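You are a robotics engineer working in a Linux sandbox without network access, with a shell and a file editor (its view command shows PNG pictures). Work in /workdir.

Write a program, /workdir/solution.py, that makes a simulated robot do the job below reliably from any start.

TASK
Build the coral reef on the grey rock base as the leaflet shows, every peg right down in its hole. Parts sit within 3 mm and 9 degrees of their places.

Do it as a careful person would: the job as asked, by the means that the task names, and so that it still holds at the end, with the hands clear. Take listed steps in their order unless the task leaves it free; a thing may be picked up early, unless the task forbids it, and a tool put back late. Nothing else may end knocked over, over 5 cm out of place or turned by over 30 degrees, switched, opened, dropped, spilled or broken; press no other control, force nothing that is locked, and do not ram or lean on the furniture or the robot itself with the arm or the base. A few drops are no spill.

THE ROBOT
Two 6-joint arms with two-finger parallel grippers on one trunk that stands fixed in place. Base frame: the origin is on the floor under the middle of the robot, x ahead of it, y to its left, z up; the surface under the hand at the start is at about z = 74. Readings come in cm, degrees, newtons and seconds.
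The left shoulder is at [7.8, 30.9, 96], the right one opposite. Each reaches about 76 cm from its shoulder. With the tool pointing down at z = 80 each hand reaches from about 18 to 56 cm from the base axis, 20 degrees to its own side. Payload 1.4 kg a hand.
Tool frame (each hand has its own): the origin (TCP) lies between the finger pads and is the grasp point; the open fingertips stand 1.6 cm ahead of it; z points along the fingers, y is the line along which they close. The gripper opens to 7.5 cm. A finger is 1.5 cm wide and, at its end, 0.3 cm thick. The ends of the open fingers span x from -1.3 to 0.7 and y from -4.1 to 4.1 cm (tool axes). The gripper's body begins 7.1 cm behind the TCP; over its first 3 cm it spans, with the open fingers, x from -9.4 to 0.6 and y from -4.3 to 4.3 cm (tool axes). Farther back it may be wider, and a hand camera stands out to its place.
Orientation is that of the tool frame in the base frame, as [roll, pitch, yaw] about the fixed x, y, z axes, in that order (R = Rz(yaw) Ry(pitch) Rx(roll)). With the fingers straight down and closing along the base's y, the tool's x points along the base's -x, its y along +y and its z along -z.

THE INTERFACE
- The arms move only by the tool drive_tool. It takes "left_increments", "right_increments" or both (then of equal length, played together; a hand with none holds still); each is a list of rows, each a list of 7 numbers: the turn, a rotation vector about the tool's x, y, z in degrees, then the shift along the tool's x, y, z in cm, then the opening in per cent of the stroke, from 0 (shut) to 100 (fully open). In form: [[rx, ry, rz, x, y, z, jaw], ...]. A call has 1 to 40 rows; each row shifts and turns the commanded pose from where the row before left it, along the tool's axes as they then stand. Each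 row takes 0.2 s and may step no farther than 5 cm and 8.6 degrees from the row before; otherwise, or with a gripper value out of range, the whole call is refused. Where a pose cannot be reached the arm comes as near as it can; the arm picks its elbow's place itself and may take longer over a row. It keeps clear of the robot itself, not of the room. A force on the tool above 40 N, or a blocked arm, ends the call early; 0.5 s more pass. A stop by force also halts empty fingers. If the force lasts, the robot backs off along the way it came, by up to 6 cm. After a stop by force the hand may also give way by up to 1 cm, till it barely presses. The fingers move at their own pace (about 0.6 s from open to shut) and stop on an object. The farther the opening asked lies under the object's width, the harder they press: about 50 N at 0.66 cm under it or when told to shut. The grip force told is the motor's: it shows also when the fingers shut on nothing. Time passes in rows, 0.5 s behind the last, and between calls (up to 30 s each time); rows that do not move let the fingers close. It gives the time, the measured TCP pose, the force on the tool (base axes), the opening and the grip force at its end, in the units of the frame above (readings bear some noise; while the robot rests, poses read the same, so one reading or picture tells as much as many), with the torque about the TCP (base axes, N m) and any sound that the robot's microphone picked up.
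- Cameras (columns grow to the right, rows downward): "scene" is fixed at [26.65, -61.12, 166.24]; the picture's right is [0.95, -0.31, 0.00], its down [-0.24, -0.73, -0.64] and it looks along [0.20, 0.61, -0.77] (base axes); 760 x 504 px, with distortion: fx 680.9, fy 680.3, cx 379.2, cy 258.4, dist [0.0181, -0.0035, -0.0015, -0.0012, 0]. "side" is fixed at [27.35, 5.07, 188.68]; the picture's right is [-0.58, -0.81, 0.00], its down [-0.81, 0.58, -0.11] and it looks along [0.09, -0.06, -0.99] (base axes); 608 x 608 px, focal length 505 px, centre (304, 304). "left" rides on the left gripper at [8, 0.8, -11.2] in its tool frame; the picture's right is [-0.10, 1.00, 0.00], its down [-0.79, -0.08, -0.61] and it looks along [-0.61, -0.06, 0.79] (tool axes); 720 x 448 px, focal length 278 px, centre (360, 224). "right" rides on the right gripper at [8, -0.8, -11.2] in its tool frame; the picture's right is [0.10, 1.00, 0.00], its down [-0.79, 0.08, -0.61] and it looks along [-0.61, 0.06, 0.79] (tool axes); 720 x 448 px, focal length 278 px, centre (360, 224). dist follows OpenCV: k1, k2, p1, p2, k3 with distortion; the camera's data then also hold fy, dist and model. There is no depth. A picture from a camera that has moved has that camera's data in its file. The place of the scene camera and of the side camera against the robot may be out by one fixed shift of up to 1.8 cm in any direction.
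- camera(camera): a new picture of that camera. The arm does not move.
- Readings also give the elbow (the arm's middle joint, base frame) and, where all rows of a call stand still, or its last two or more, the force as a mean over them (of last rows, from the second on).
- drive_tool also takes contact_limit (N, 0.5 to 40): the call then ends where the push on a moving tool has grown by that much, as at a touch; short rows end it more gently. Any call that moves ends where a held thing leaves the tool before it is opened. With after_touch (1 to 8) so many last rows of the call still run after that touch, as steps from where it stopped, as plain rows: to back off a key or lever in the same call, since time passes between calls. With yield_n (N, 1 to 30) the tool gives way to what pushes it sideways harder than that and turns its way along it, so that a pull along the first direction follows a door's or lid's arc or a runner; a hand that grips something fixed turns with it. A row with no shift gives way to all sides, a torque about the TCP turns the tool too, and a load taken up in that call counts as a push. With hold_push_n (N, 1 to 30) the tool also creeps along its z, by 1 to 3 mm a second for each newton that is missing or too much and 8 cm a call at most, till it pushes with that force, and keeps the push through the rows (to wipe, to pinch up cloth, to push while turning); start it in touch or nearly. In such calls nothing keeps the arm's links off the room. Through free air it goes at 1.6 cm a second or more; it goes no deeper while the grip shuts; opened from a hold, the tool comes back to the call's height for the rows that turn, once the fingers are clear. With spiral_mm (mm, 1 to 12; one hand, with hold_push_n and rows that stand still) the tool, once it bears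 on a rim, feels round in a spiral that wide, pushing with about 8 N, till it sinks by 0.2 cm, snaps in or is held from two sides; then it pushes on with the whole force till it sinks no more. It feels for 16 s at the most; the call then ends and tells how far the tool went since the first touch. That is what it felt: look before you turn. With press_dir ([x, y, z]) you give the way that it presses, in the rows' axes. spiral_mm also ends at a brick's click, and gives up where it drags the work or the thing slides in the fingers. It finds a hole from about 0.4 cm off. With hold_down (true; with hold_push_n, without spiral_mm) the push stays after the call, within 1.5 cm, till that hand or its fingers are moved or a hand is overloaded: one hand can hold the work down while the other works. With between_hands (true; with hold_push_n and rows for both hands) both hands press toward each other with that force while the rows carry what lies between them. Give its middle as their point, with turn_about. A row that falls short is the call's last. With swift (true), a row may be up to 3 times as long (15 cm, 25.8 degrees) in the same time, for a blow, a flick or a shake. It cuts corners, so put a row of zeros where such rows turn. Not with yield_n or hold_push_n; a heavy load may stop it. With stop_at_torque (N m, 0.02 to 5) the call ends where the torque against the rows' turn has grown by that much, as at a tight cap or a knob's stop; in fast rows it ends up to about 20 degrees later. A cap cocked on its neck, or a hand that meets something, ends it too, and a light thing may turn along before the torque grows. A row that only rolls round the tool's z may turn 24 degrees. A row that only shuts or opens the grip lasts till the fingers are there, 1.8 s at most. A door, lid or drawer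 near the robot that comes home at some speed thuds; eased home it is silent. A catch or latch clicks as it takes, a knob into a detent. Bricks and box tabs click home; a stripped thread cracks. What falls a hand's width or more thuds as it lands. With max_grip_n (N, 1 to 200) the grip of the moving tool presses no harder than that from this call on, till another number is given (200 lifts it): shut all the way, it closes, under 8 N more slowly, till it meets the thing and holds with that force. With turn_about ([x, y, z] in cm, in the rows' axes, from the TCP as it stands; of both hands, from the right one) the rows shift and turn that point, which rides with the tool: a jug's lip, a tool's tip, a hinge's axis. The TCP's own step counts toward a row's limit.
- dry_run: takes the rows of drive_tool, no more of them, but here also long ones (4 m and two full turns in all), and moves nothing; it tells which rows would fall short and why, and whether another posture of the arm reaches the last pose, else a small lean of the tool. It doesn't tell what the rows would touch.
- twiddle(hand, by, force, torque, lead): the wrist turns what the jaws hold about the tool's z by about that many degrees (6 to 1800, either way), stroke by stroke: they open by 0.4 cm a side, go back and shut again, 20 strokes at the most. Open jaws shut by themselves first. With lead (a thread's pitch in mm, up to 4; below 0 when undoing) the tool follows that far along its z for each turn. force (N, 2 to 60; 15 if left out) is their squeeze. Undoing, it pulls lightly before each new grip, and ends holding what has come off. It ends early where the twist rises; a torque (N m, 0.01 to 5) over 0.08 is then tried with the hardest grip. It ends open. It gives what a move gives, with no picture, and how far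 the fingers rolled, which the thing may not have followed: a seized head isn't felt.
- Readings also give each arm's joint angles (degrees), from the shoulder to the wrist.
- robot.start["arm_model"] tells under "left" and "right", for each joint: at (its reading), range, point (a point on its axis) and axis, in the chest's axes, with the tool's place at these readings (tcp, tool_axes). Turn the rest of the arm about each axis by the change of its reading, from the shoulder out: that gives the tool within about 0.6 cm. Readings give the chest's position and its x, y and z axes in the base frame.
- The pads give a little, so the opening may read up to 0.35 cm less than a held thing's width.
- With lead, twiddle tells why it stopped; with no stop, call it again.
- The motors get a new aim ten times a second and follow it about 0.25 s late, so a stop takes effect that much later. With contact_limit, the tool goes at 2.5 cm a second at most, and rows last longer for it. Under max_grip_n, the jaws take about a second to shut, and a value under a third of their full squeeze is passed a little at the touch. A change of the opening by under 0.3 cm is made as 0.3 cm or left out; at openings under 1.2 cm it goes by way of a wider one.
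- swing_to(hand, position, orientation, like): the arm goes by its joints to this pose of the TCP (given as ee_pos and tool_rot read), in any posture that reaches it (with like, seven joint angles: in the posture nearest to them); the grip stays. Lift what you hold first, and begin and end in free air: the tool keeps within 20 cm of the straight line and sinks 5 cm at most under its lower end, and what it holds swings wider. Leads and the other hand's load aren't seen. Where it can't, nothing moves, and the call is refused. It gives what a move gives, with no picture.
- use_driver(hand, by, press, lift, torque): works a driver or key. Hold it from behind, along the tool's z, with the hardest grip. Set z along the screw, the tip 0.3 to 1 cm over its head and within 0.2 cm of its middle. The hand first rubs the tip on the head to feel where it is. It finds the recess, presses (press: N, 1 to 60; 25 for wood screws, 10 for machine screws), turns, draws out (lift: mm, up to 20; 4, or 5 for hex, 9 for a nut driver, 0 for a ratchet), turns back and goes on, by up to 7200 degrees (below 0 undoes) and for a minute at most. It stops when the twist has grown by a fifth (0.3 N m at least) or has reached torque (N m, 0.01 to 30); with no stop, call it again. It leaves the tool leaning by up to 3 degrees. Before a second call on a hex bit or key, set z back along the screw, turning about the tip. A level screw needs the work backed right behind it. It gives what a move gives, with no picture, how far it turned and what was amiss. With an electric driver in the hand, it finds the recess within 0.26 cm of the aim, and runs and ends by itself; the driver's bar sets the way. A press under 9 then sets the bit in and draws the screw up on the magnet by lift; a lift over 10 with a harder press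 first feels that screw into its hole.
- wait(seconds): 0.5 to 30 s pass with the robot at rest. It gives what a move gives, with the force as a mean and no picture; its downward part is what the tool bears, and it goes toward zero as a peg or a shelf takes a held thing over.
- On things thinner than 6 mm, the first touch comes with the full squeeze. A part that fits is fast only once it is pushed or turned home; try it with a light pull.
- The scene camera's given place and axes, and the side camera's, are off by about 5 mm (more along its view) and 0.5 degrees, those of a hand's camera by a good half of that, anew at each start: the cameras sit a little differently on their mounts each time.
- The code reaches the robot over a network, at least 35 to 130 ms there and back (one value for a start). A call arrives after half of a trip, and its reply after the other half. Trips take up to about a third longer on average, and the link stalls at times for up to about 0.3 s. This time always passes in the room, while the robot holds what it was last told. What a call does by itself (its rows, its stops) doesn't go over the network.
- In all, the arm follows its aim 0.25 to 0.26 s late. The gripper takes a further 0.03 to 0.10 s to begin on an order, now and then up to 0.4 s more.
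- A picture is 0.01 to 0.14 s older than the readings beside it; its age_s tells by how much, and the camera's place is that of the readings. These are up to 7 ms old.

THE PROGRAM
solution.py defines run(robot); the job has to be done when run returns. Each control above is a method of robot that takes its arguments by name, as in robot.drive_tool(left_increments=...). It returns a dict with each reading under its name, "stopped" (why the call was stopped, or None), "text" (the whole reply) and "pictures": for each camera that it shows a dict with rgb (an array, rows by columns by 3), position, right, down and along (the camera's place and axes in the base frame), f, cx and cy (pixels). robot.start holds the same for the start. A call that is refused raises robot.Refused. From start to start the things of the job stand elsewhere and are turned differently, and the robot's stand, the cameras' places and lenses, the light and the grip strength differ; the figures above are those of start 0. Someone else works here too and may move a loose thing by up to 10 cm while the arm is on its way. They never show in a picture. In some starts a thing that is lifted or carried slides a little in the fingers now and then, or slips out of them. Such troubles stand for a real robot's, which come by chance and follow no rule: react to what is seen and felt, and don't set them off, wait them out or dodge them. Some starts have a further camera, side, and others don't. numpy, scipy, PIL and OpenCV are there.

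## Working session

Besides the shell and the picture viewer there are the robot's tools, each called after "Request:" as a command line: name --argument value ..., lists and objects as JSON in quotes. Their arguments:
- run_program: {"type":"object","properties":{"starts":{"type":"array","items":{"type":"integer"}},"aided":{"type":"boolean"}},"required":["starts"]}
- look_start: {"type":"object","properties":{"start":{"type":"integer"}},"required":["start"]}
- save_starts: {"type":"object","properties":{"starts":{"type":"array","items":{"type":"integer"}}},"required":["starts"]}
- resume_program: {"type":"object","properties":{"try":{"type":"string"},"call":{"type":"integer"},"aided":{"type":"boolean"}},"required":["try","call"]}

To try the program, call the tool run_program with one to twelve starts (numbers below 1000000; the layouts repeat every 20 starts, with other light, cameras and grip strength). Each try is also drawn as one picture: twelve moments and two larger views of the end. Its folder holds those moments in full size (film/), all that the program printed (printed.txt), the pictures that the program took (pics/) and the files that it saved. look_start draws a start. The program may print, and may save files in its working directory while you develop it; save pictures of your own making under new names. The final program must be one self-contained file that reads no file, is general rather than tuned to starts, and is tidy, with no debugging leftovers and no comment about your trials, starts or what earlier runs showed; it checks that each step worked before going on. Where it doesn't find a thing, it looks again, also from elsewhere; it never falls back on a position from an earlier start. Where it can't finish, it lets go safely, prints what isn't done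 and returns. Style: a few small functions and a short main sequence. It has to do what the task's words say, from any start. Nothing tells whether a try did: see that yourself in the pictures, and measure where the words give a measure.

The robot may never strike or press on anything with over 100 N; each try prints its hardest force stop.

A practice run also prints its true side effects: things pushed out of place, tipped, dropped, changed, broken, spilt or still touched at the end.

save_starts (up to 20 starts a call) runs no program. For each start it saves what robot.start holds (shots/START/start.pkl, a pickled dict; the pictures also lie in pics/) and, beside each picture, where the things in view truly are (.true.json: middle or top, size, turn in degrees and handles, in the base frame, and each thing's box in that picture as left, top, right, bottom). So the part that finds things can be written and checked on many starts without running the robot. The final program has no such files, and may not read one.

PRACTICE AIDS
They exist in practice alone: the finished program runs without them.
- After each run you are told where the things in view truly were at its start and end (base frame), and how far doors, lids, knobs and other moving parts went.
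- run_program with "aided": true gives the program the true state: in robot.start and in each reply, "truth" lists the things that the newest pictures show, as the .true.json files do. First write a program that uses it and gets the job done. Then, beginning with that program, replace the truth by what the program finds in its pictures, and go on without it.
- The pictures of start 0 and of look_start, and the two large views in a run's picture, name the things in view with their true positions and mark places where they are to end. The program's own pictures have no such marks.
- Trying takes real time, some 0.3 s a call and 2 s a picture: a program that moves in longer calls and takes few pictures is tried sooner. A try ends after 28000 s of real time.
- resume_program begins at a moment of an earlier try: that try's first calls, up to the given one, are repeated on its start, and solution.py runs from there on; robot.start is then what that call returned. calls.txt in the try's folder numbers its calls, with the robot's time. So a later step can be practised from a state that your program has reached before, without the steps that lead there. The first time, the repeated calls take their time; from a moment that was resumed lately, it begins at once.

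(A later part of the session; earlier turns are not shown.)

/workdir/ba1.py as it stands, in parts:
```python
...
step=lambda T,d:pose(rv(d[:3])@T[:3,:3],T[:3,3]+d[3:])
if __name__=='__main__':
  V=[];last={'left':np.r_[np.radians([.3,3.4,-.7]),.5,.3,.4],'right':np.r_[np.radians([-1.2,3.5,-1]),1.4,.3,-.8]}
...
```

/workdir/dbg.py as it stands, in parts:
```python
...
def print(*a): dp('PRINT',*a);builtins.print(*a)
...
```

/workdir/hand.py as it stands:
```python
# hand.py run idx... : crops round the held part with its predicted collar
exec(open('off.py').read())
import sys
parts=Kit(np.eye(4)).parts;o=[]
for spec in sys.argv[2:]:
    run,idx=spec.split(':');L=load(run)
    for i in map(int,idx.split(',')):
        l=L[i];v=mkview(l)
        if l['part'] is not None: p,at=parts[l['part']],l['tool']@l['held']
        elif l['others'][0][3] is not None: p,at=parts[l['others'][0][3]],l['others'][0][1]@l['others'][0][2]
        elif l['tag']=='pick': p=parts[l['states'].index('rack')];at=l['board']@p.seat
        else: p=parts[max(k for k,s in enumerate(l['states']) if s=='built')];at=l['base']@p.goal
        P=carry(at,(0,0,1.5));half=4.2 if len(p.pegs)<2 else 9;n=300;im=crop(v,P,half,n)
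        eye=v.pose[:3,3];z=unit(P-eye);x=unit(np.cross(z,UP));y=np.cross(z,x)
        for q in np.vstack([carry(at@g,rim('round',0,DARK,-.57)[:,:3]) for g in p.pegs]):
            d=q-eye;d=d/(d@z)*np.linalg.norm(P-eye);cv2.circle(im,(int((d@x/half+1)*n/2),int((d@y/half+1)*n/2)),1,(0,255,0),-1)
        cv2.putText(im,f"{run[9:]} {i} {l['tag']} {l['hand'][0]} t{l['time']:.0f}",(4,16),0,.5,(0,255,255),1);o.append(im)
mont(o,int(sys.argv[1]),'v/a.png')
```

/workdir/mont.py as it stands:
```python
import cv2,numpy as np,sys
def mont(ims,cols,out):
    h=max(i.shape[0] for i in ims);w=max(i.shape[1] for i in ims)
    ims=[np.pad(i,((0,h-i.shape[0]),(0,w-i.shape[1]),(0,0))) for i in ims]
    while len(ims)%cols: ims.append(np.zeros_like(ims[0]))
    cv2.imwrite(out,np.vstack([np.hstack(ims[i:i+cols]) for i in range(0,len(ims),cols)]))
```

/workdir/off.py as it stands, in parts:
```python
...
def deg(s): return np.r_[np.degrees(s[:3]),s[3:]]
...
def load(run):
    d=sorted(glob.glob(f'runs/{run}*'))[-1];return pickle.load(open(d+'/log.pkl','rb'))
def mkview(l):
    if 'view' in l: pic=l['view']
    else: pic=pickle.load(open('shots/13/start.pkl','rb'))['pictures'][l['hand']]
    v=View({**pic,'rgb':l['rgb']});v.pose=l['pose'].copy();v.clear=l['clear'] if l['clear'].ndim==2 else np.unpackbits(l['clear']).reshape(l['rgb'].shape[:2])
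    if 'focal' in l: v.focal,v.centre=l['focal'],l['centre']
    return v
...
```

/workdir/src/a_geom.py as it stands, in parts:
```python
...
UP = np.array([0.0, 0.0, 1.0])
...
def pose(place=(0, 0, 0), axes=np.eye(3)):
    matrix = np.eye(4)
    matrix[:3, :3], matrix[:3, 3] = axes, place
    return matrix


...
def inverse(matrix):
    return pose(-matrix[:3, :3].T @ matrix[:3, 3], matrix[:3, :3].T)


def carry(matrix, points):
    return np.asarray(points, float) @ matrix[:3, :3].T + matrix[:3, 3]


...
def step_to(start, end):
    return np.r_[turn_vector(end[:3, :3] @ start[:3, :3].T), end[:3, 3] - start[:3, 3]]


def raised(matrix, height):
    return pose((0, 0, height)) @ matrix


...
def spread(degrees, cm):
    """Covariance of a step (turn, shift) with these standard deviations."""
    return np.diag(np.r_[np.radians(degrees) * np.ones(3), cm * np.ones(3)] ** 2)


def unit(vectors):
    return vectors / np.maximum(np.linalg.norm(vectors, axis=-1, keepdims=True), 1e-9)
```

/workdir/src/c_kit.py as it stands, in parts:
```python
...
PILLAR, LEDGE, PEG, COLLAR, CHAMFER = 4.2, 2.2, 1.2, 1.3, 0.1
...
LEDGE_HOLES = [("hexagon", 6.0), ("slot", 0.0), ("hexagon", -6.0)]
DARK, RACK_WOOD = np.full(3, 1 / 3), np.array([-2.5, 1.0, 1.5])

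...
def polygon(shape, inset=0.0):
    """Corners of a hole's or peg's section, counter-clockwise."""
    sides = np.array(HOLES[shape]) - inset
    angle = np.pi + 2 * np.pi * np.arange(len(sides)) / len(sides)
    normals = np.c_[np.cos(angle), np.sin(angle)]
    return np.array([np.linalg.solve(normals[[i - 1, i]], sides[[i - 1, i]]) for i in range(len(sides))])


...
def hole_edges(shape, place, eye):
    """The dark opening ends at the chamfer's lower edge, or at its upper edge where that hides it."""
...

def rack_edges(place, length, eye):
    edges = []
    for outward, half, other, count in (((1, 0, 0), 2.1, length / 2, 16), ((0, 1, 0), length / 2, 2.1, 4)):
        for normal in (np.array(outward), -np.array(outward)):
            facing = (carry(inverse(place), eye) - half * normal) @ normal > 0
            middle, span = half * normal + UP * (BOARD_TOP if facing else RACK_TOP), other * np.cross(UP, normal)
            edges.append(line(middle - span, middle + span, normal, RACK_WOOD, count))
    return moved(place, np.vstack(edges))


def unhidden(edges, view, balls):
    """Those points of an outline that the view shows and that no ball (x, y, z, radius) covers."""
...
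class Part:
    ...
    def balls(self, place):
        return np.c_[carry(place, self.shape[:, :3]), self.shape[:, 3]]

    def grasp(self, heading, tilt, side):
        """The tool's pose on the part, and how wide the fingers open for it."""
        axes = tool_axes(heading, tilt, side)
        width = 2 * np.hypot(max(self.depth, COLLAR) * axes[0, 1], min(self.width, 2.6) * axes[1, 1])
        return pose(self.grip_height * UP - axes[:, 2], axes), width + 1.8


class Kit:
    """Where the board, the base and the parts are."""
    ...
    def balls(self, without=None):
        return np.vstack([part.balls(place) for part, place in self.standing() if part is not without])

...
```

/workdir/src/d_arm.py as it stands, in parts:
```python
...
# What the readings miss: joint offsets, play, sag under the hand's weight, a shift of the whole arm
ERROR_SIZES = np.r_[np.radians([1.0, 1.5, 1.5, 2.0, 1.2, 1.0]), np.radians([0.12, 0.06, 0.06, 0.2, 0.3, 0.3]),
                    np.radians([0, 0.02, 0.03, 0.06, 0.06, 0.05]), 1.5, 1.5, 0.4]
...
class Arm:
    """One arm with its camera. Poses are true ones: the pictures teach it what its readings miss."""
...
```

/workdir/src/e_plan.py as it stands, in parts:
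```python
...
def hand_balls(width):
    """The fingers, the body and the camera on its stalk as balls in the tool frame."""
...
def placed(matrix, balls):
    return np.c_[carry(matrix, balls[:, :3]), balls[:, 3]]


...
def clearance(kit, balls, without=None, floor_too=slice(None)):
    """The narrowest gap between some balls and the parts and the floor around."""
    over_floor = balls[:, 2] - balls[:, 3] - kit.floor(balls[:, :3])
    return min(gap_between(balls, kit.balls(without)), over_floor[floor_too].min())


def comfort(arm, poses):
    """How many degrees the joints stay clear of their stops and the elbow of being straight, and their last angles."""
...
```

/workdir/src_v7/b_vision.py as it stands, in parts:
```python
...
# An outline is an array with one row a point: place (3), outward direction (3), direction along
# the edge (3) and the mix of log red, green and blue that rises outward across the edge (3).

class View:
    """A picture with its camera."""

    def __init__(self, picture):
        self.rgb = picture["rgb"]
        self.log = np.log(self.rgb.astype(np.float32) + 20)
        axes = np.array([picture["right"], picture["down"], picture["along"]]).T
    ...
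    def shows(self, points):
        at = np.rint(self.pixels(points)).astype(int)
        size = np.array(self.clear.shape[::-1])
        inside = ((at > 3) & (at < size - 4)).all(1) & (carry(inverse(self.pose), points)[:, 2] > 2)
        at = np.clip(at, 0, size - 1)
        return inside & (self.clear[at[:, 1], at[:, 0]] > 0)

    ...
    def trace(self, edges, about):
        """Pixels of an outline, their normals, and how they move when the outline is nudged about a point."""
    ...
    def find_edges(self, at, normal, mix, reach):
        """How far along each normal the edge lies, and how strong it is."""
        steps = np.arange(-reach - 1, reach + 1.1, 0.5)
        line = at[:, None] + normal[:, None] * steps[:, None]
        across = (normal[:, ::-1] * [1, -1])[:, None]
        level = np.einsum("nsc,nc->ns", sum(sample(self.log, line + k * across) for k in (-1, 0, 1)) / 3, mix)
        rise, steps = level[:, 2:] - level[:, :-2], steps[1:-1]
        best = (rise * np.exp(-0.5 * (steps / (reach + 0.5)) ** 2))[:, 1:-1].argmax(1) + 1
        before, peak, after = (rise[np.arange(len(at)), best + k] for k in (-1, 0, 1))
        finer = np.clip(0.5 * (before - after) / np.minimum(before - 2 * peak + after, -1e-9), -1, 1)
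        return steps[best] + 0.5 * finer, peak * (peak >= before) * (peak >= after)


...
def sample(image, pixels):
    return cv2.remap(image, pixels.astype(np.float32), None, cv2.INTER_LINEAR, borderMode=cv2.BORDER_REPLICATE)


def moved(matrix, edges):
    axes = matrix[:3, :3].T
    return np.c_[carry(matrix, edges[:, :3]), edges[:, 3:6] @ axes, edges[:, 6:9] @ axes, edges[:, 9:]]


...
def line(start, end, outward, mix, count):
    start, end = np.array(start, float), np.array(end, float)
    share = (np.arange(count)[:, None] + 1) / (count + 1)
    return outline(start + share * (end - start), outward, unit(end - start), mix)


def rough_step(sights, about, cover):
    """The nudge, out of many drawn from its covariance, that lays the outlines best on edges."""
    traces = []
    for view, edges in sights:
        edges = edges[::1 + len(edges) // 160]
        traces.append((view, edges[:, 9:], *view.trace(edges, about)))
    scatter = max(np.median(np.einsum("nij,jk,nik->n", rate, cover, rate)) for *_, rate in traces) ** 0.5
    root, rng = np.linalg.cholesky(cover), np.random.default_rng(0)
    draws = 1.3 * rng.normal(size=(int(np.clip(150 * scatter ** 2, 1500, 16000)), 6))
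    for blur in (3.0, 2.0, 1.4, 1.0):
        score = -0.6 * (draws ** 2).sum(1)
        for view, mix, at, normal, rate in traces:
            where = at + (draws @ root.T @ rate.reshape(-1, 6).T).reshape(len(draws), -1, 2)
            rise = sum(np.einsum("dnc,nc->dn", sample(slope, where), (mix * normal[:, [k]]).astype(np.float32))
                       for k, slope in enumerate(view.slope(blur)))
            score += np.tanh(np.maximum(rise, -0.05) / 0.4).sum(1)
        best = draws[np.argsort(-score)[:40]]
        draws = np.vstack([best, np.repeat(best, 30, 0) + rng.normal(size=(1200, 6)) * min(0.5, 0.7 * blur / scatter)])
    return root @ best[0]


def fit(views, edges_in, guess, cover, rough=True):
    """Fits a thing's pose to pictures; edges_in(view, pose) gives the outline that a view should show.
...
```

View /workdir/v/a.png

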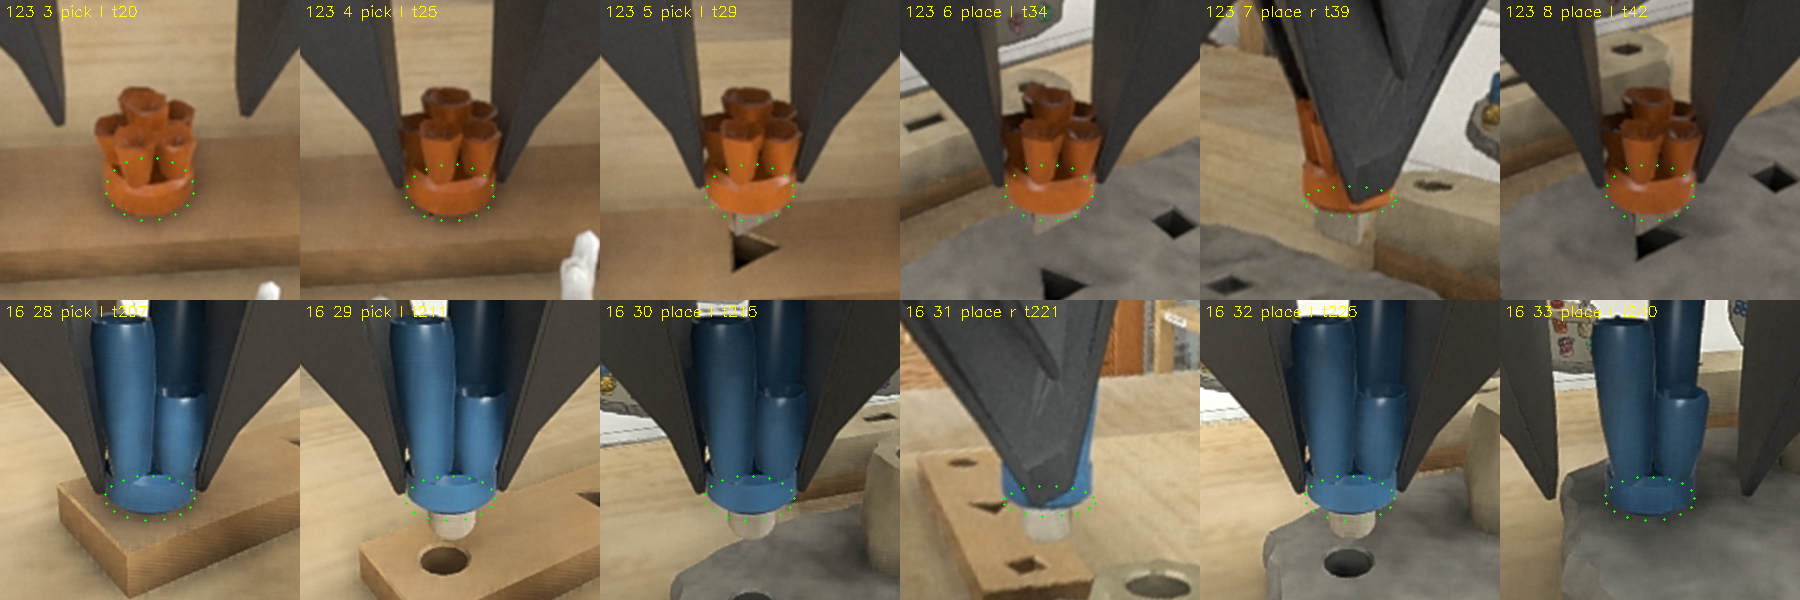

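```bash
cd /workdir && for d in runs/009_* runs/011_*; do echo $d $(grep -h -A7 "^tube sponge" $d/out.txt | grep -E "^tube|shut [0-9]|pick . True.* w [23]\.[0-9]* $" | sed -E 's/.*(left|right) \[ *([-0-9.]+) +([0-9.]+).*/| \1 \2 \3/; s/.* w ([0-9.]+).*/w\1/'); done; grep -h "END tube" runs/009_*/out.txt | sed -E 's/.*yaw ([-0-9.]+).*/\1/' | tr '\n' ' '; python3 hand.py 6 011_start16:26,27,28 011_start15:26,27,28 011_start17:26,27,28,34,35,36
```

```text
runs/009_start0 | left -30. 20. w2.51 | right 30. 30. w3.14
runs/009_start1 | left -30. 20. w2.5 | right 30. 30. w3.1
runs/009_start10 | left -30. 25. w2.53 | right 30. 30. w3.12
runs/009_start11 | left -30. 20. w2.53 | right 30. 30. w3.15
runs/009_start12 | left -30. 20. w2.48 | right 30. 30. w3.15
runs/009_start14 | left -30. 20. w2.53 | right 30. 30. w3.15
runs/009_start3 | left -30. 25. w2.52 | right 30. 30. w3.1
runs/009_start4 | left -30. 30. w2.55 | right 30. 30. w3.15
runs/009_start6 | left -30. 25. w2.52 | right 30. 30. w3.16
runs/009_start7 | left -30. 30. w2.55 | right 30. 30. w3.13
runs/009_start8 | left -30. 20. w2.52 | right 30. 30. w3.15
runs/009_start9 | left -30. 30. w2.56 | right 30. 30. w3.14
runs/011_start1002 | left -30. 30. w2.57 w2.57 | right 30. 30. w3.17 w3.17
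runs/011_start123 | left -30. 25. w2.54 w2.54 | right 30. 30. w3.16 w3.16
runs/011_start15 | left -30. 20. w2.55 w2.55 | right 30. 30. w3.16 w3.16
runs/011_start16 | left -15. 30. w2.58 w2.55 | right 30. 30. w3.2 w3.2
runs/011_start17 | left -30. 25. w2.51 w2.51 | right 30. 30. w3.16 w3.16
runs/011_start18 | left -30. 30. w2.56 w2.54 | right 30. 35. w3.18 w3.17
runs/011_start19 | left -30. 20. w2.51 w2.51 | right 30. 30. w3.16 w3.16
runs/011_start249 | left -30. 30. w2.54 w2.54 | right 30. 30. w3.16 w3.16
runs/011_start4365 | left -30. 25. w2.52 w2.52 | right 30. 30. w3.14 w3.14
runs/011_start523454 | left -30. 20. w2.53 w2.53 | right 30. 30. w3.17 w3.17
runs/011_start70007 | left -30. 30. w2.56 w2.56 | right 30. 30. w3.14 w3.14
runs/011_start88811 | left -30. 25. w2.52 w2.52 | right 30. 30. w3.16 w3.16
0.0 -1.0 1.0 -1.0 0.0 -1.0 0.0 -2.0 0.0 -1.0 0.0 -1.0 0.0 -2.0 0.0 -1.0 -1.0 -2.0 0.0 -1.0 1.0 -1.0 -1.0 -2.0 
```

View /workdir/v/a.png

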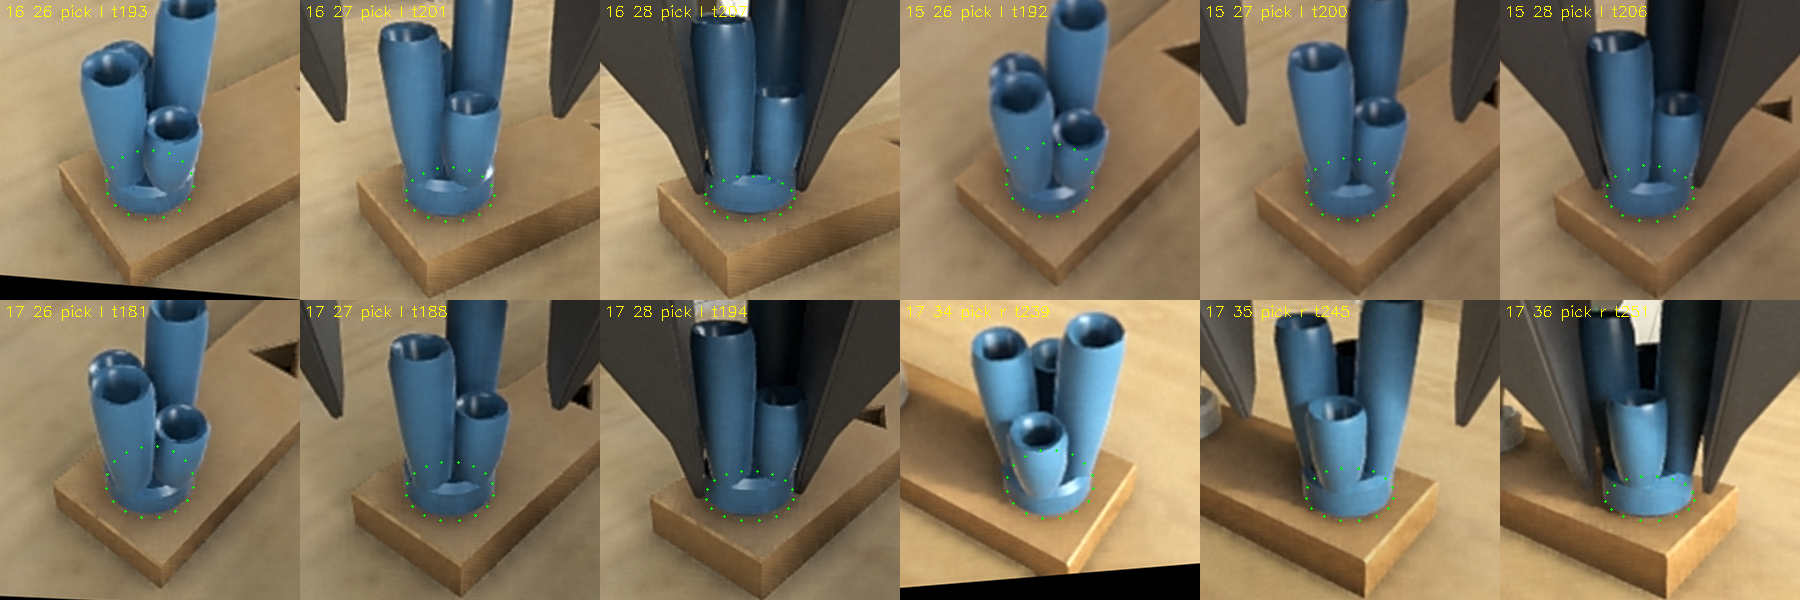

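```bash
cd /workdir && for d in runs/011_*; do echo $d $(ls $d/pics | grep -c side); done | tr '\n' ' '; grep -B7 -A8 "down 1.13" runs/011_*/out.txt | cut -c6-190; grep -h -A9 "^rock ledge call" runs/011_*/out.txt | grep -E "^rock|pick.* w [345]\.[0-9]+ $|PRINT" | sed -E 's/.*look.* w /w /; s/rock ledge call [0-9]+//' | tr '\n' ' ' | tr -s ' '
```

```text
runs/011_start1002 2 runs/011_start123 2 runs/011_start15 2 runs/011_start16 2 runs/011_start17 2 runs/011_start18 2 runs/011_start19 2 runs/011_start249 2 runs/011_start4365 2 runs/011_start523454 2 runs/011_start70007 2 runs/011_start88811 2 011_start1002/out.txt-   look 36 c 202 pick r True 48 0.62 innov [ 0.02  0.01 -0.13 -0.   -0.06  0.03] w 3.17 
011_start1002/out.txt-   look 37 c 206 pick r True 115 0.62 innov [ 0.02  0.05  0.02 -0.03 -0.07 -0.  ] w 3.17 
011_start1002/out.txt-   look 38 c 210 place r True 189 0.76 innov [-0.41  0.15  0.12  0.08 -0.33 -0.2 ] w 3.17 
011_start1002/out.txt-   look 39 c 212 place l True 120 0.69 innov [ 0.47 -0.06  0.07  0.02  0.06 -0.05] w 5.38 
011_start1002/out.txt-   settle 212 F [0.7, 0.6, 0.0] w 3.17 off [-0.59 -0.3   0.14  0.16 -0.03  0.48]
011_start1002/out.txt-   look 40 c 216 place r True 167 0.70 innov [-0.18 -0.1   0.18  0.01  0.01 -0.04] w 3.17 
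011_start1002/out.txt-   hover 218 F [0.5, -0.3, -0.9] w 3.14 off [-0.03 -0.01 -0.07 -0.02 -0.01  1.56]
011_start1002/out.txt:   down 1.13 223 F [0.4, 0.2, -0.2] w 3.14 off [ 0.87 -1.23  0.03  0.24  0.16  1.14]
011_start1002/out.txt-   look 41 c 227 place r True 193 0.78 innov [-0.1   0.05  0.14 -0.07  0.01 -0.02] w 3.14 
011_start1002/out.txt-   look 42 c 228 place l True 115 0.67 innov [ 0.04 -0.03 -0.01 -0.01 -0.   -0.  ] w 5.38 
011_start1002/out.txt-   settle 228 F [1.1, 1.4, -0.2] w 3.14 off [-0.03  0.22  0.13 -0.11  0.07  0.2 ]
011_start1002/out.txt-   look 43 c 232 place r True 169 0.71 innov [-0.04 -0.01  0.1  -0.05  0.07  0.01] w 3.14 
011_start1002/out.txt-   hover 234 F [-1.9, -0.3, 0.0] w 3.14 off [-0.11  0.22 -0.03 -0.06 -0.    1.27]
011_start1002/out.txt-   down -0.06 243 F [-4.3, -2.1, 1.3] w 3.12 off [ 0.07  0.08  0.12 -0.03  0.06 -0.04]
011_start1002/out.txt-   look 44 c 245 place r True 129 0.66 innov [-0.03 -0.08 -0.03  0.03  0.    0.03] w 5.33 
011_start1002/out.txt-rock ledge call 249 left [-90.    45.   -15.     1.35  15.    14.4    1.5 ]
 left [-90. 45. -15. 1.35 15. 14.4 1.5 ] PRINT rock ledge: the fingers did not close on the part left [-90. 45. -15. 1.35 15. 14.1 1.5 ] PRINT rock ledge: the fingers did not close on the part left [-90. 45. -15. 1.35 15. 13.74 1.5 ] w 5.04 w 4.42 left [-90. 40. -15. 2.03 15. 10.44 1.67] PRINT rock ledge: the fingers did not close on the part left [-90. 40. -15. 2.03 15. 10.74 1.67] PRINT rock ledge: the fingers did not close on the part left [-90. 40. -15. 2.03 15. 10.51 1.67] w 4.97 w 4.4 left [-90. 45. -12. 1.2 12. 13.18 1.5 ] w 4.96 w 4.42 left [-90. 40. -18. 1.75 18. 8.19 1.59] PRINT rock ledge: the fingers did not close on the part left [-90. 45. -18. 1.36 18. 14.9 1.5 ] PRINT rock ledge: the hand is held up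 left [-90. 45. -18. 1.36 18. 14.49 1.5 ] PRINT rock ledge: the fingers did not close on the part w 4.62 w 4.62 left [-90. 45. -15. 1.35 15. 11.77 1.5 ] PRINT rock ledge: the fingers did not close on the part left [-90. 45. -15. 1.35 15. 11.25 1.5 ] PRINT rock ledge: the fingers did not close on the part left [-90. 45. -15. 1.35 15. 11.16 1.5 ] w 5.05 w 4.46 left [-90. 40. -18. 1.75 18. 10.07 1.59] PRINT rock ledge: the fingers did not close on the part left [-90. 40. -18. 1.75 18. 10.09 1.59] PRINT rock ledge: the hand is held up left [-90. 40. -18. 1.75 18. 10.18 1.59] PRINT rock ledge: the fingers did not close on the part w 4.61 w 4.61 left [-90. 45. -12. 1.2 12. 10.54 1.5 ] w 4.91 w 4.43 left [-90. 45. -15. 1.35 15. 11.85 1.5 ] PRINT rock ledge: the fingers did not close on the part left [-90. 45. -15. 1.35 15. 11.6 1.5 ] PRINT rock ledge: the hand is held up left [-90. 45. -15. 1.35 15. 11.52 1.5 ] w 4.99 w 4.44 left [-90. 40. -12. 1.91 12. 8.92 1.59] w 4.87 w 4.39 left [-90. 40. -9. 1.84 9. 11.33 1.59] w 4.74 w 4.39 left [-90. 45. -15. 1.35 15. 9.3 1.59] PRINT rock ledge: the hand is held up left [-90. 45. -15. 1.35 15. 8.96 1.59] PRINT rock ledge: the fingers did not close on the part left [-90. 45. -15. 1.35 15. 8.91 1.59] w 5.04 w 4.38 left [-90. 45. -12. 1.2 12. 10.94 1.5 ] w 4.96 w 4.42 
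```

```bash
cd /workdir && cat > t17.py <<'EOF'
exec(open('off.py').read())
st=pickle.load(open('shots/13/start.pkl','rb'));rb=types.SimpleNamespace(start=st)
L=load('011_start123');l=[x for x in L if x['hand']=='right'][-1];ll=[x for x in L if x['hand']=='left'][-1]
R=Arm(rb,'right');R.errors=l['errors'];Lf=Arm(rb,'left');Lf.errors=ll['errors'];kit=Kit(l['base'])
for p,s in zip(kit.parts,L[-1]['states']):p.state=s
p=kit.parts[8];print(np.degrees(R.chain.limits).T,np.degrees(R.errors[:6]),R.errors[18:])
for arm,hs in((R,(60,68,75,82,90)),(Lf,(-60,-75,-90))):
  for h in hs:
    for t in(25,35,45,50,55):
        g,op=p.grasp(h,t,0);hand=hand_balls(op);row=''
        gaps=[clearance(kit, placed(at @ g, hand), p, hand[:, 2] < -3) for at in (kit.board@p.seat,kit.base@p.goal)]
        for at in(kit.board@p.seat,kit.base@p.goal):
            for z in(0,8):
                r,a=comfort(arm,[raised(at@g,z)]);row+=f' {r:4.0f}'
            row+=str(np.degrees(a).round())
        print(arm.hand[0],h,t,np.round(gaps,1),row)
EOF
python3 t17.py
```

```text
[[-148.  -88.    2.  -88.    2. -118.]
 [ 173.  118.  175.   88.  178.  118.]] [ 0.71 -0.19 -0.01 -2.82  1.18 -3.25] [-2.   -0.7   0.18]
r 60 25 [4.3 0.9]    41   26[ 12.  52.  54.  62.  65. -57.]  -99  -99[ 33.  71.   2.  78.  77. -20.]
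r 60 35 [3.9 0.8]    52   37[  9.  47.  67.  51.  56. -57.]    4  -99[ 32.  69.   8.  69.  73. -19.]
r 60 45 [2.3 0.8]    45   45[  6.  43.  77.  39.  47. -57.]   38   20[ 31.  52.  44.  42.  69. -17.]
r 60 50 [1.  0.8]    40   40[  5.  42.  81.  33.  42. -56.]   47   34[ 31.  46.  58.  29.  67. -15.]
r 60 55 [-0.4  0.8]    36   35[  3.  41.  86.  27.  37. -54.]   55   45[ 30.  41.  69.  18.  65. -14.]
r 68 25 [4.3 0.9]    36   19[ 12.  55.  48.  69.  64. -66.]  -99  -99[ 33.  71.   2.  79.  74. -27.]
r 68 35 [3.9 0.9]    44   28[  9.  51.  59.  60.  54. -67.]  -99  -99[ 32.  69.   8.  71.  68. -26.]
r 68 45 [2.3 0.9]    42   37[  6.  48.  67.  51.  44. -68.]   32   11[ 30.  57.  35.  49.  63. -24.]
r 68 50 [1.  0.9]    37   37[  4.  47.  71.  47.  39. -68.]   43   28[ 29.  49.  52.  35.  60. -23.]
r 68 55 [-0.4  0.9]    32   32[  3.  47.  74.  43.  34. -68.]   51   39[ 28.  44.  63.  23.  58. -20.]
r 75 25 [4.3 1. ]    30   13[ 12.  59.  41.  75.  63. -74.]  -99  -99[ 33.  71.   2.  80.  71. -34.]
r 75 35 [3.9 1. ]    35   20[  9.  55.  50.  68.  53. -76.]  -99  -99[ 31.  69.   8.  73.  64. -33.]
r 75 45 [2.3 1. ]    40   24[  5.  54.  56.  64.  42. -78.]   26  -99[ 29.  66.  15.  62.  58. -31.]
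r 75 50 [1. 1.]    35   26[  4.  54.  59.  62.  37. -80.]   36   19[ 28.  54.  43.  42.  55. -29.]
r 75 55 [-0.4  1. ]    30   28[  3.  54.  61.  60.  32. -81.]   45   32[ 27.  48.  56.  30.  52. -27.]
r 82 25 [4.3 1. ]    24    6[ 12.  63.  32.  82.  62. -82.]  -99  -99[ 32.  71.   2.  82.  69. -41.]
r 82 35 [3.9 1. ]    26    9[  9.  62.  38.  79.  52. -85.]  -99  -99[ 30.  69.   8.  75.  61. -41.]
r 82 45 [2.3 1. ]    26   10[  5.  62.  41.  78.  42. -89.]   15  -99[ 28.  69.  10.  67.  53. -39.]
r 82 50 [1. 1.]    26    9[  4.  63.  42.  79.  37. -91.]   28    1[ 27.  63.  25.  56.  50. -37.]
r 82 55 [-0.4  1. ]    24    8[  3.  64.  41.  80.  32. -94.]   37   21[ 26.  54.  45.  40.  46. -35.]
r 90 25 [4.3 1. ]    17  -99[ 12.  69.  20.  88.  62. -91.]  -99  -99[ 32.  71.   3.  84.  66. -49.]
r 90 35 [3.9 1. ]    14  -99[  9.  70.  21.  88.  52. -95.]  -99  -99[ 30.  69.   8.  78.  58. -49.]
r 90 45 [2.3 1. ]     8  -99[   5.   71.   22.   88.   42. -100.]  -99  -99[ 27.  66.  16.  67.  49. -47.]
r 90 50 [1. 1.]     3  -99[   4.   71.   25.   87.   38. -103.]   11  -99[ 26.  65.  22.  62.  45. -46.]
r 90 55 [-0.4  1. ]   -99  -99[   3.   72.   26.   87.   33. -106.]   23  -99[ 25.  70.  12.  62.  41. -44.]
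l -60 25 [3.6 0.4]   -99  -99[44. 76. 13. 53. 89. -2.]   33    9[ 25.  54.  33.  71.  75. -33.]
l -60 35 [ 2.  -0.1]   -99  -99[43. 72. 23. 47. 89. -2.]   51   37[ 23.  40.  61.  48.  69. -32.]
l -60 45 [ 1.  -0.8]    20   10[43. 67. 34. 32. 89. -1.]   61   55[ 20.  32.  79.  30.  63. -30.]
l -60 50 [ 0.9 -1.2]    33   28[43. 60. 52. 17. 88. -1.]   58   57[ 19.  29.  86.  21.  59. -29.]
l -60 55 [-0.4 -1.3]    42   39[43. 56. 63.  5. 88. -1.]   54   54[ 18.  27.  93.  12.  56. -27.]
l -75 25 [3.7 1. ]   -99  -99[ 43.  76.  13.  56.  83. -15.]   25  -99[ 24.  68.   6.  88.  70. -48.]
l -75 35 [3.  0.8]   -99  -99[ 42.  72.  22.  49.  80. -15.]   42   25[ 21.  46.  49.  61.  62. -48.]
l -75 45 [0.9 0.4]    14   -0[ 41.  72.  24.  39.  76. -14.]   51   42[ 18.  39.  66.  45.  53. -47.]
l -75 50 [-0.4  0.2]    28   23[ 40.  62.  47.  21.  75. -13.]   47   47[ 17.  36.  73.  37.  49. -46.]
l -75 55 [-1.8 -0.4]    38   35[ 40.  58.  59.   9.  73. -12.]   43   43[ 16.  34.  79.  29.  45. -44.]
l -90 25 [1.  0.8]   -99  -99[ 42.  76.  12.  61.  77. -29.]   11  -99[ 23.  62.  17.  83.  67. -64.]
l -90 35 [-0.7 -0.8]   -99  -99[ 40.  73.  20.  53.  71. -29.]   26  -99[ 20.  64.  14.  87.  57. -66.]
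l -90 45 [-0.9 -0.6]   -99  -99[ 39.  80.   8.  51.  65. -27.]   36   19[ 17.  51.  43.  68.  47. -67.]
l -90 50 [-0.9 -0.6]    14    2[ 38.  72.  26.  37.  62. -26.]   40   25[ 16.  49.  50.  63.  42. -66.]
l -90 55 [-1.8 -1.4]    26   21[ 37.  64.  45.  21.  60. -24.]   35   31[ 14.  47.  55.  57.  37. -66.]
```

```bash
cd /workdir && python3 - <<'EOF'
import pickle,glob,numpy as np
np.set_printoptions(precision=2,suppress=True,linewidth=200)
E=[]
for d in sorted(glob.glob('runs/011_*')):
    L=pickle.load(open(d+'/log.pkl','rb'))
    for h in('left','right'):
        e=[l for l in L if l.get('hand')==h][-1]['errors'];E.append(np.r_[np.degrees(e[:6]),np.degrees(e[12:18])*100,e[18:]])
E=np.array(E);print(E.mean(0));print(E.std(0));print(abs(E).max(0))
EOF
python3 - <<'EOF'
def sub(f,a,b,n=1):
    s=open(f).read();assert a in s,(f,a);open(f,'w').write(s.replace(a,b,n))
f='/workdir/src/b_vision.py'
sub(f,'''# the edge (3) and the mix of log red, green and blue that rises outward across the edge (3).
''','''# the edge (3) and the mix of log red, green and blue that rises outward across the edge (3).
# A mix of zeros stands for any change of colour.

def contrast(change, mix):
    any_change = 0.6 * np.sqrt(np.einsum("...c,...c", change, change)) * ~mix.any(-1)
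    return np.einsum("...c,...c", change, mix.astype(np.float32)) + any_change

''')
sub(f,'''        level = np.einsum("nsc,nc->ns", sum(sample(self.log, line + k * across) for k in (-1, 0, 1)) / 3, mix)
        rise, steps = level[:, 2:] - level[:, :-2], steps[1:-1]
''','''        level = sum(sample(self.log, line + k * across) for k in (-1, 0, 1)) / 3
        rise, steps = contrast(level[:, 2:] - level[:, :-2], mix[:, None]), steps[1:-1]
''')
sub(f,'''            rise = sum(np.einsum("dnc,nc->dn", sample(slope, where), (mix * normal[:, [k]]).astype(np.float32))
                       for k, slope in enumerate(view.slope(blur)))
            score += np.tanh(np.maximum(rise, -0.05) / 0.4).sum(1)
''','''            change = sum(sample(slope, where) * normal[:, [k]].astype(np.float32)
                         for k, slope in enumerate(view.slope(blur)))
            score += np.tanh(np.maximum(contrast(change, mix), -0.05) / 0.4).sum(1)
''')
EOF
cat > t18.py <<'EOF'
exec(open('off.py').read())
ANYC=np.zeros(3)
def prism_edges(corners, low, high, eye, mix, step=0.14):
    corners = np.c_[corners, np.full(len(corners), low)]
    sides = np.roll(corners, -1, 0) - corners
    facing = (np.cross(sides, UP) * (eye - corners)).sum(1) > 0
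    edges = [line(a, a + side, -UP, mix, int(np.linalg.norm(side) / step)) for a, side in zip(corners[facing], sides[facing])]
    edges += [line(a, a + (high - low) * UP, unit(a * (1, 1, 0)), mix, int((high - low) / step)) for a in corners[facing != np.roll(facing, 1)]]
    return np.vstack(edges)
# residuals of the collar and the peg at the true pose, per kind of edge
parts=Kit(np.eye(4)).parts;R={}
for s in (0,1,4,6,7,8,10,11,12,14):
    L=load(f'009_start{s}')
    for i,l in enumerate(L):
        if l['tag'] in('over','hover') :
            p=parts[l['part']]
            if p.kind not in('cup coral','tube sponge','sea fan','staghorn coral','brain coral'):continue
            at=l['tool']@l['held'];v=mkview(l);eye=carry(inverse(at),v.pose[:3,3]);scale=np.linalg.norm(eye)/278
            for name,e in(('collar',prism_edges(polygon('round',-.555),0,.8,eye,ANYC)),('peg',prism_edges(polygon(p.peg,.03),-PEG,-.6,eye,ANYC))):
                up=abs(e[:,8])>.9;front=(unit(e[:,:2])@unit(eye[:2]))>.7
                w=moved(at,e);a,n,_=v.trace(w,at[:3,3]);g,st=v.find_edges(a,n,w[:,9:],3);ok=v.shows(w[:,:3])&(st>.1)
                for k,m in(('side',up),('front',~up&front),('flank',~up&~front)):
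                    if (ok&m).any():R.setdefault((p.kind,name,k),[]).append(np.median(g[ok&m])*scale)
for k in sorted(R):print(k,len(R[k]),'%.3f %.3f'%(np.median(R[k]),np.std(R[k])))
EOF
python3 t18.py
```

```text
[-0.21 -0.44  0.02 -0.6   0.26 -0.9   0.    0.99  2.05  3.27  0.32  0.   -1.   -0.02  0.13]
[0.53 0.31 0.53 2.12 1.48 1.92 0.   0.39 1.49 2.66 3.33 0.   1.   0.57 0.15]
[1.32 0.87 1.81 4.35 2.67 5.32 0.   1.73 6.44 8.16 8.85 0.01 3.15 1.47 0.31]
('brain coral', 'collar', 'flank') 20 -0.081 0.024
('brain coral', 'collar', 'front') 20 -0.116 0.018
('brain coral', 'collar', 'side') 20 -0.030 0.031
('brain coral', 'peg', 'flank') 20 -0.095 0.026
('brain coral', 'peg', 'front') 20 -0.078 0.033
('brain coral', 'peg', 'side') 20 0.003 0.022
('cup coral', 'collar', 'flank') 7 -0.115 0.038
('cup coral', 'collar', 'front') 18 -0.120 0.071
('cup coral', 'peg', 'flank') 20 -0.058 0.057
('cup coral', 'peg', 'front') 18 -0.101 0.055
('cup coral', 'peg', 'side') 16 -0.023 0.065
('sea fan', 'collar', 'flank') 9 -0.149 0.045
('sea fan', 'collar', 'front') 18 -0.136 0.075
('sea fan', 'peg', 'flank') 18 -0.026 0.069
('sea fan', 'peg', 'front') 19 -0.091 0.044
('sea fan', 'peg', 'side') 19 -0.015 0.077
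('staghorn coral', 'collar', 'flank') 10 -0.098 0.022
('staghorn coral', 'collar', 'front') 40 -0.089 0.048
('staghorn coral', 'peg', 'flank') 37 -0.047 0.066
('staghorn coral', 'peg', 'front') 39 -0.058 0.042
('staghorn coral', 'peg', 'side') 40 0.006 0.052
('tube sponge', 'collar', 'flank') 31 -0.113 0.030
('tube sponge', 'collar', 'front') 40 -0.107 0.027
('tube sponge', 'peg', 'flank') 40 -0.091 0.034
('tube sponge', 'peg', 'front') 40 -0.084 0.033
('tube sponge', 'peg', 'side') 40 -0.003 0.031
```

```bash
cd /workdir && python3 - <<'EOF'
def sub(f,a,b,n=1):
    s=open(f).read();assert a in s,(f,a);open(f,'w').write(s.replace(a,b,n))
sub('src/d_arm.py','np.radians([1.0, 1.5, 1.5, 2.0, 1.2, 1.0])','np.radians([1.0, 1.2, 1.2, 2.2, 1.8, 2.0])')
f='src/c_kit.py'
sub(f,'''def rack_edges(''','''def prism_edges(corners, low, high, eye, spacing=0.14):
    """The lower edges of an upright prism that face the eye, and the two upright edges that bound it."""
    corners = np.c_[corners, np.full(len(corners), low)]
    sides = np.roll(corners, -1, 0) - corners
    facing = (np.cross(sides, UP) * (eye - corners)).sum(1) > 0
    edges = [line(start, start + side, -UP, ANY_CHANGE, int(np.linalg.norm(side) / spacing))
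             for start, side in zip(corners[facing], sides[facing])]
    edges += [line(start, start + (high - low) * UP, unit(start * (1, 1, 0)), ANY_CHANGE, int((high - low) / spacing))
              for start in corners[facing != np.roll(facing, 1)]]
    return np.vstack([np.zeros((0, 12)), *edges])


def rack_edges(''')
sub(f,'DARK, RACK_WOOD = np.full(3, 1 / 3), np.array([-2.5, 1.0, 1.5])','DARK, RACK_WOOD, ANY_CHANGE = np.full(3, 1 / 3), np.array([-2.5, 1.0, 1.5]), np.zeros(3)')
sub(f,'''    def grasp(self''','''    def edges(self, place, eye):
        """The outlines of the part's collar, of its holes, and of its pegs where they stand out below it."""
        rock = bool(self.sockets)
        edges = [hole_edges(shape, place @ socket, eye) for shape, socket in self.sockets
                 if unit(carry(inverse(place @ socket), eye))[2] > 0.12]
        for peg in self.pegs:
            local = carry(inverse(place @ peg), eye)
            stem = prism_edges(polygon(self.peg, 0.03), 0.09 - PEG, 0, local)
            passing = stem[:, :3] - stem[:, [2]] * (local - stem[:, :3]) / np.maximum(local[2] - stem[:, [2]], 0.1)
            edges.append(moved(place @ peg, stem[np.linalg.norm(passing, axis=1) > (self.depth if rock else COLLAR) + 0.1]))
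        if not rock:
            edges.append(moved(place, prism_edges(polygon("round", -0.55), 0.12, 0.8, local)))
        return np.vstack(edges)

    def grasp(self''')
EOF
cat > t19.py <<'EOF'
exec(open('off.py').read())
import sys
parts=Kit(np.eye(4)).parts
def cases(run):
    L=load(run)
    for i,l in enumerate(L[:-1]):
        if l.get('part') is not None and L[i+1].get('hand')!=l['hand'] and l['tag'] in('over','place'): yield i,l,L[i+1]
def meas(l,o,guess,cover,both=True):
    p=parts[l['part']];fingers=placed(l['tool'],hand_balls(l['width'])+(0,0,0,.1))[:90]
    kit=Kit(l['board']);kit.base=l['base']
    for q,s in zip(kit.parts,l['states']):q.state=s
    own=mkview(l);vs=[own,mkview(o)][:1+both];B=kit.balls()
    f=lambda v,at:unhidden(p.edges(at,v.pose[:3,3]),v,B if v is own else np.vstack([B,fingers]))
    return (*fit(vs,f,guess,cover),vs,f)
def terr(l,p,est):
    c=[t for t in l['truth'] if t['name']==p.kind];mid=carry(est,[0,0,(p.height-1.2)/2]);t=min(c,key=lambda t:np.linalg.norm(np.array(t['centre'])-mid))
    return np.r_[np.array(t['centre'])-mid,t['yaw']+90-np.degrees(np.arctan2(est[1,0],est[0,0])),t['tilt'],np.degrees(np.arccos(min(1,est[2,2])))]
if __name__=='__main__':
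  R={};rng=np.random.default_rng(0);t0=time.time()
  for s in (0,1,4,6,7,8,10,11,12,14):
    for i,l,o in cases(f'009_start{s}'):
        p=parts[l['part']];at=l['tool']@l['held']
        f,left,hits,share,_,_=meas(l,o,at,spread(4,.25))
        R.setdefault(p.kind,[]).append(np.r_[deg(step_to(at,f)),terr(l,p,at),terr(l,p,f),hits,share,deg(np.sqrt(np.diag(left)))])
  for k,r in R.items():
    r=np.array(r);print(k.ljust(14),'step rms',np.sqrt((r[:,:6]**2).mean(0)),'before sd',r[:,6:10].std(0),'%.1f'%np.sqrt(((r[:,10]-r[:,11])**2).mean()),'after',r[:,12:16].std(0),'%.1f'%np.sqrt(((r[:,16]-r[:,17])**2).mean()),'hits',r[:,18].mean().round(),'%.2f %.2f'%(r[:,19].mean(),r[:,19].min()),r[:,20:23].mean(0))
  print(time.time()-t0)
EOF
python3 t19.py
```

```text
cup coral      step rms [2.15 1.51 1.15 0.04 0.07 0.12] before sd [0.04 0.06 0.06 0.47] 1.3 after [0.05 0.06 0.04 1.11] 2.5 hits 59.0 0.74 0.62 [0.99 1.07 1.84]
rock pillar    step rms [1.   0.88 1.   0.05 0.03 0.03] before sd [0.05 0.06 0.03 0.43] 0.4 after [0.06 0.08 0.04 1.  ] 0.9 hits 36.0 0.72 0.54 [0.88 0.68 3.03]
tube sponge    step rms [1.24 1.21 0.88 0.08 0.04 0.08] before sd [0.08 0.05 0.06 0.51] 0.5 after [0.08 0.07 0.03 1.03] 1.3 hits 49.0 0.73 0.52 [0.99 1.03 3.53]
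rock ledge     step rms [0.98 0.26 0.46 0.02 0.14 0.15] before sd [0.5  0.09 0.35 0.65] 0.4 after [0.49 0.05 0.46 0.43] 0.5 hits 87.0 0.62 0.52 [0.09 0.78 0.14]
sea fan        step rms [1.17 1.38 1.26 0.07 0.07 0.08] before sd [0.05 0.07 0.05 0.62] 0.4 after [0.09 0.06 0.03 1.33] 1.9 hits 63.0 0.71 0.63 [0.8  1.05 1.78]
staghorn coral step rms [1.1  1.39 1.39 0.06 0.05 0.09] before sd [0.07 0.06 0.04 0.47] 0.4 after [0.06 0.06 0.06 1.53] 1.4 hits 59.0 0.76 0.63 [0.86 1.16 2.64]
sea urchin     step rms [2.19 0.61 1.48 0.18 0.04 0.15] before sd [0.04 0.07 0.06 0.38] 1.3 after [0.05 0.05 0.06 1.09] 1.7 hits 74.0 0.79 0.65 [0.98 0.79 2.55]
brain coral    step rms [0.88 0.61 0.71 0.04 0.04 0.03] before sd [0.06 0.06 0.04 0.54] 0.4 after [0.07 0.06 0.04 0.82] 1.0 hits 78.0 0.75 0.64 [0.9  0.84 2.48]
sea anemone    step rms [1.51 0.93 0.97 0.07 0.05 0.11] before sd [0.07 0.06 0.02 0.51] 1.8 after [0.05 0.07 0.03 1.09] 0.5 hits 86.0 0.81 0.62 [0.63 0.75 1.7 ]
plate coral    step rms [1.79 1.05 1.63 0.03 0.02 0.09] before sd [0.07 0.07 0.04 0.84] 1.6 after [0.07 0.05 0.03 0.92] 1.0 hits 74.0 0.76 0.72 [0.84 0.73 1.49]
12.901105403900146
```

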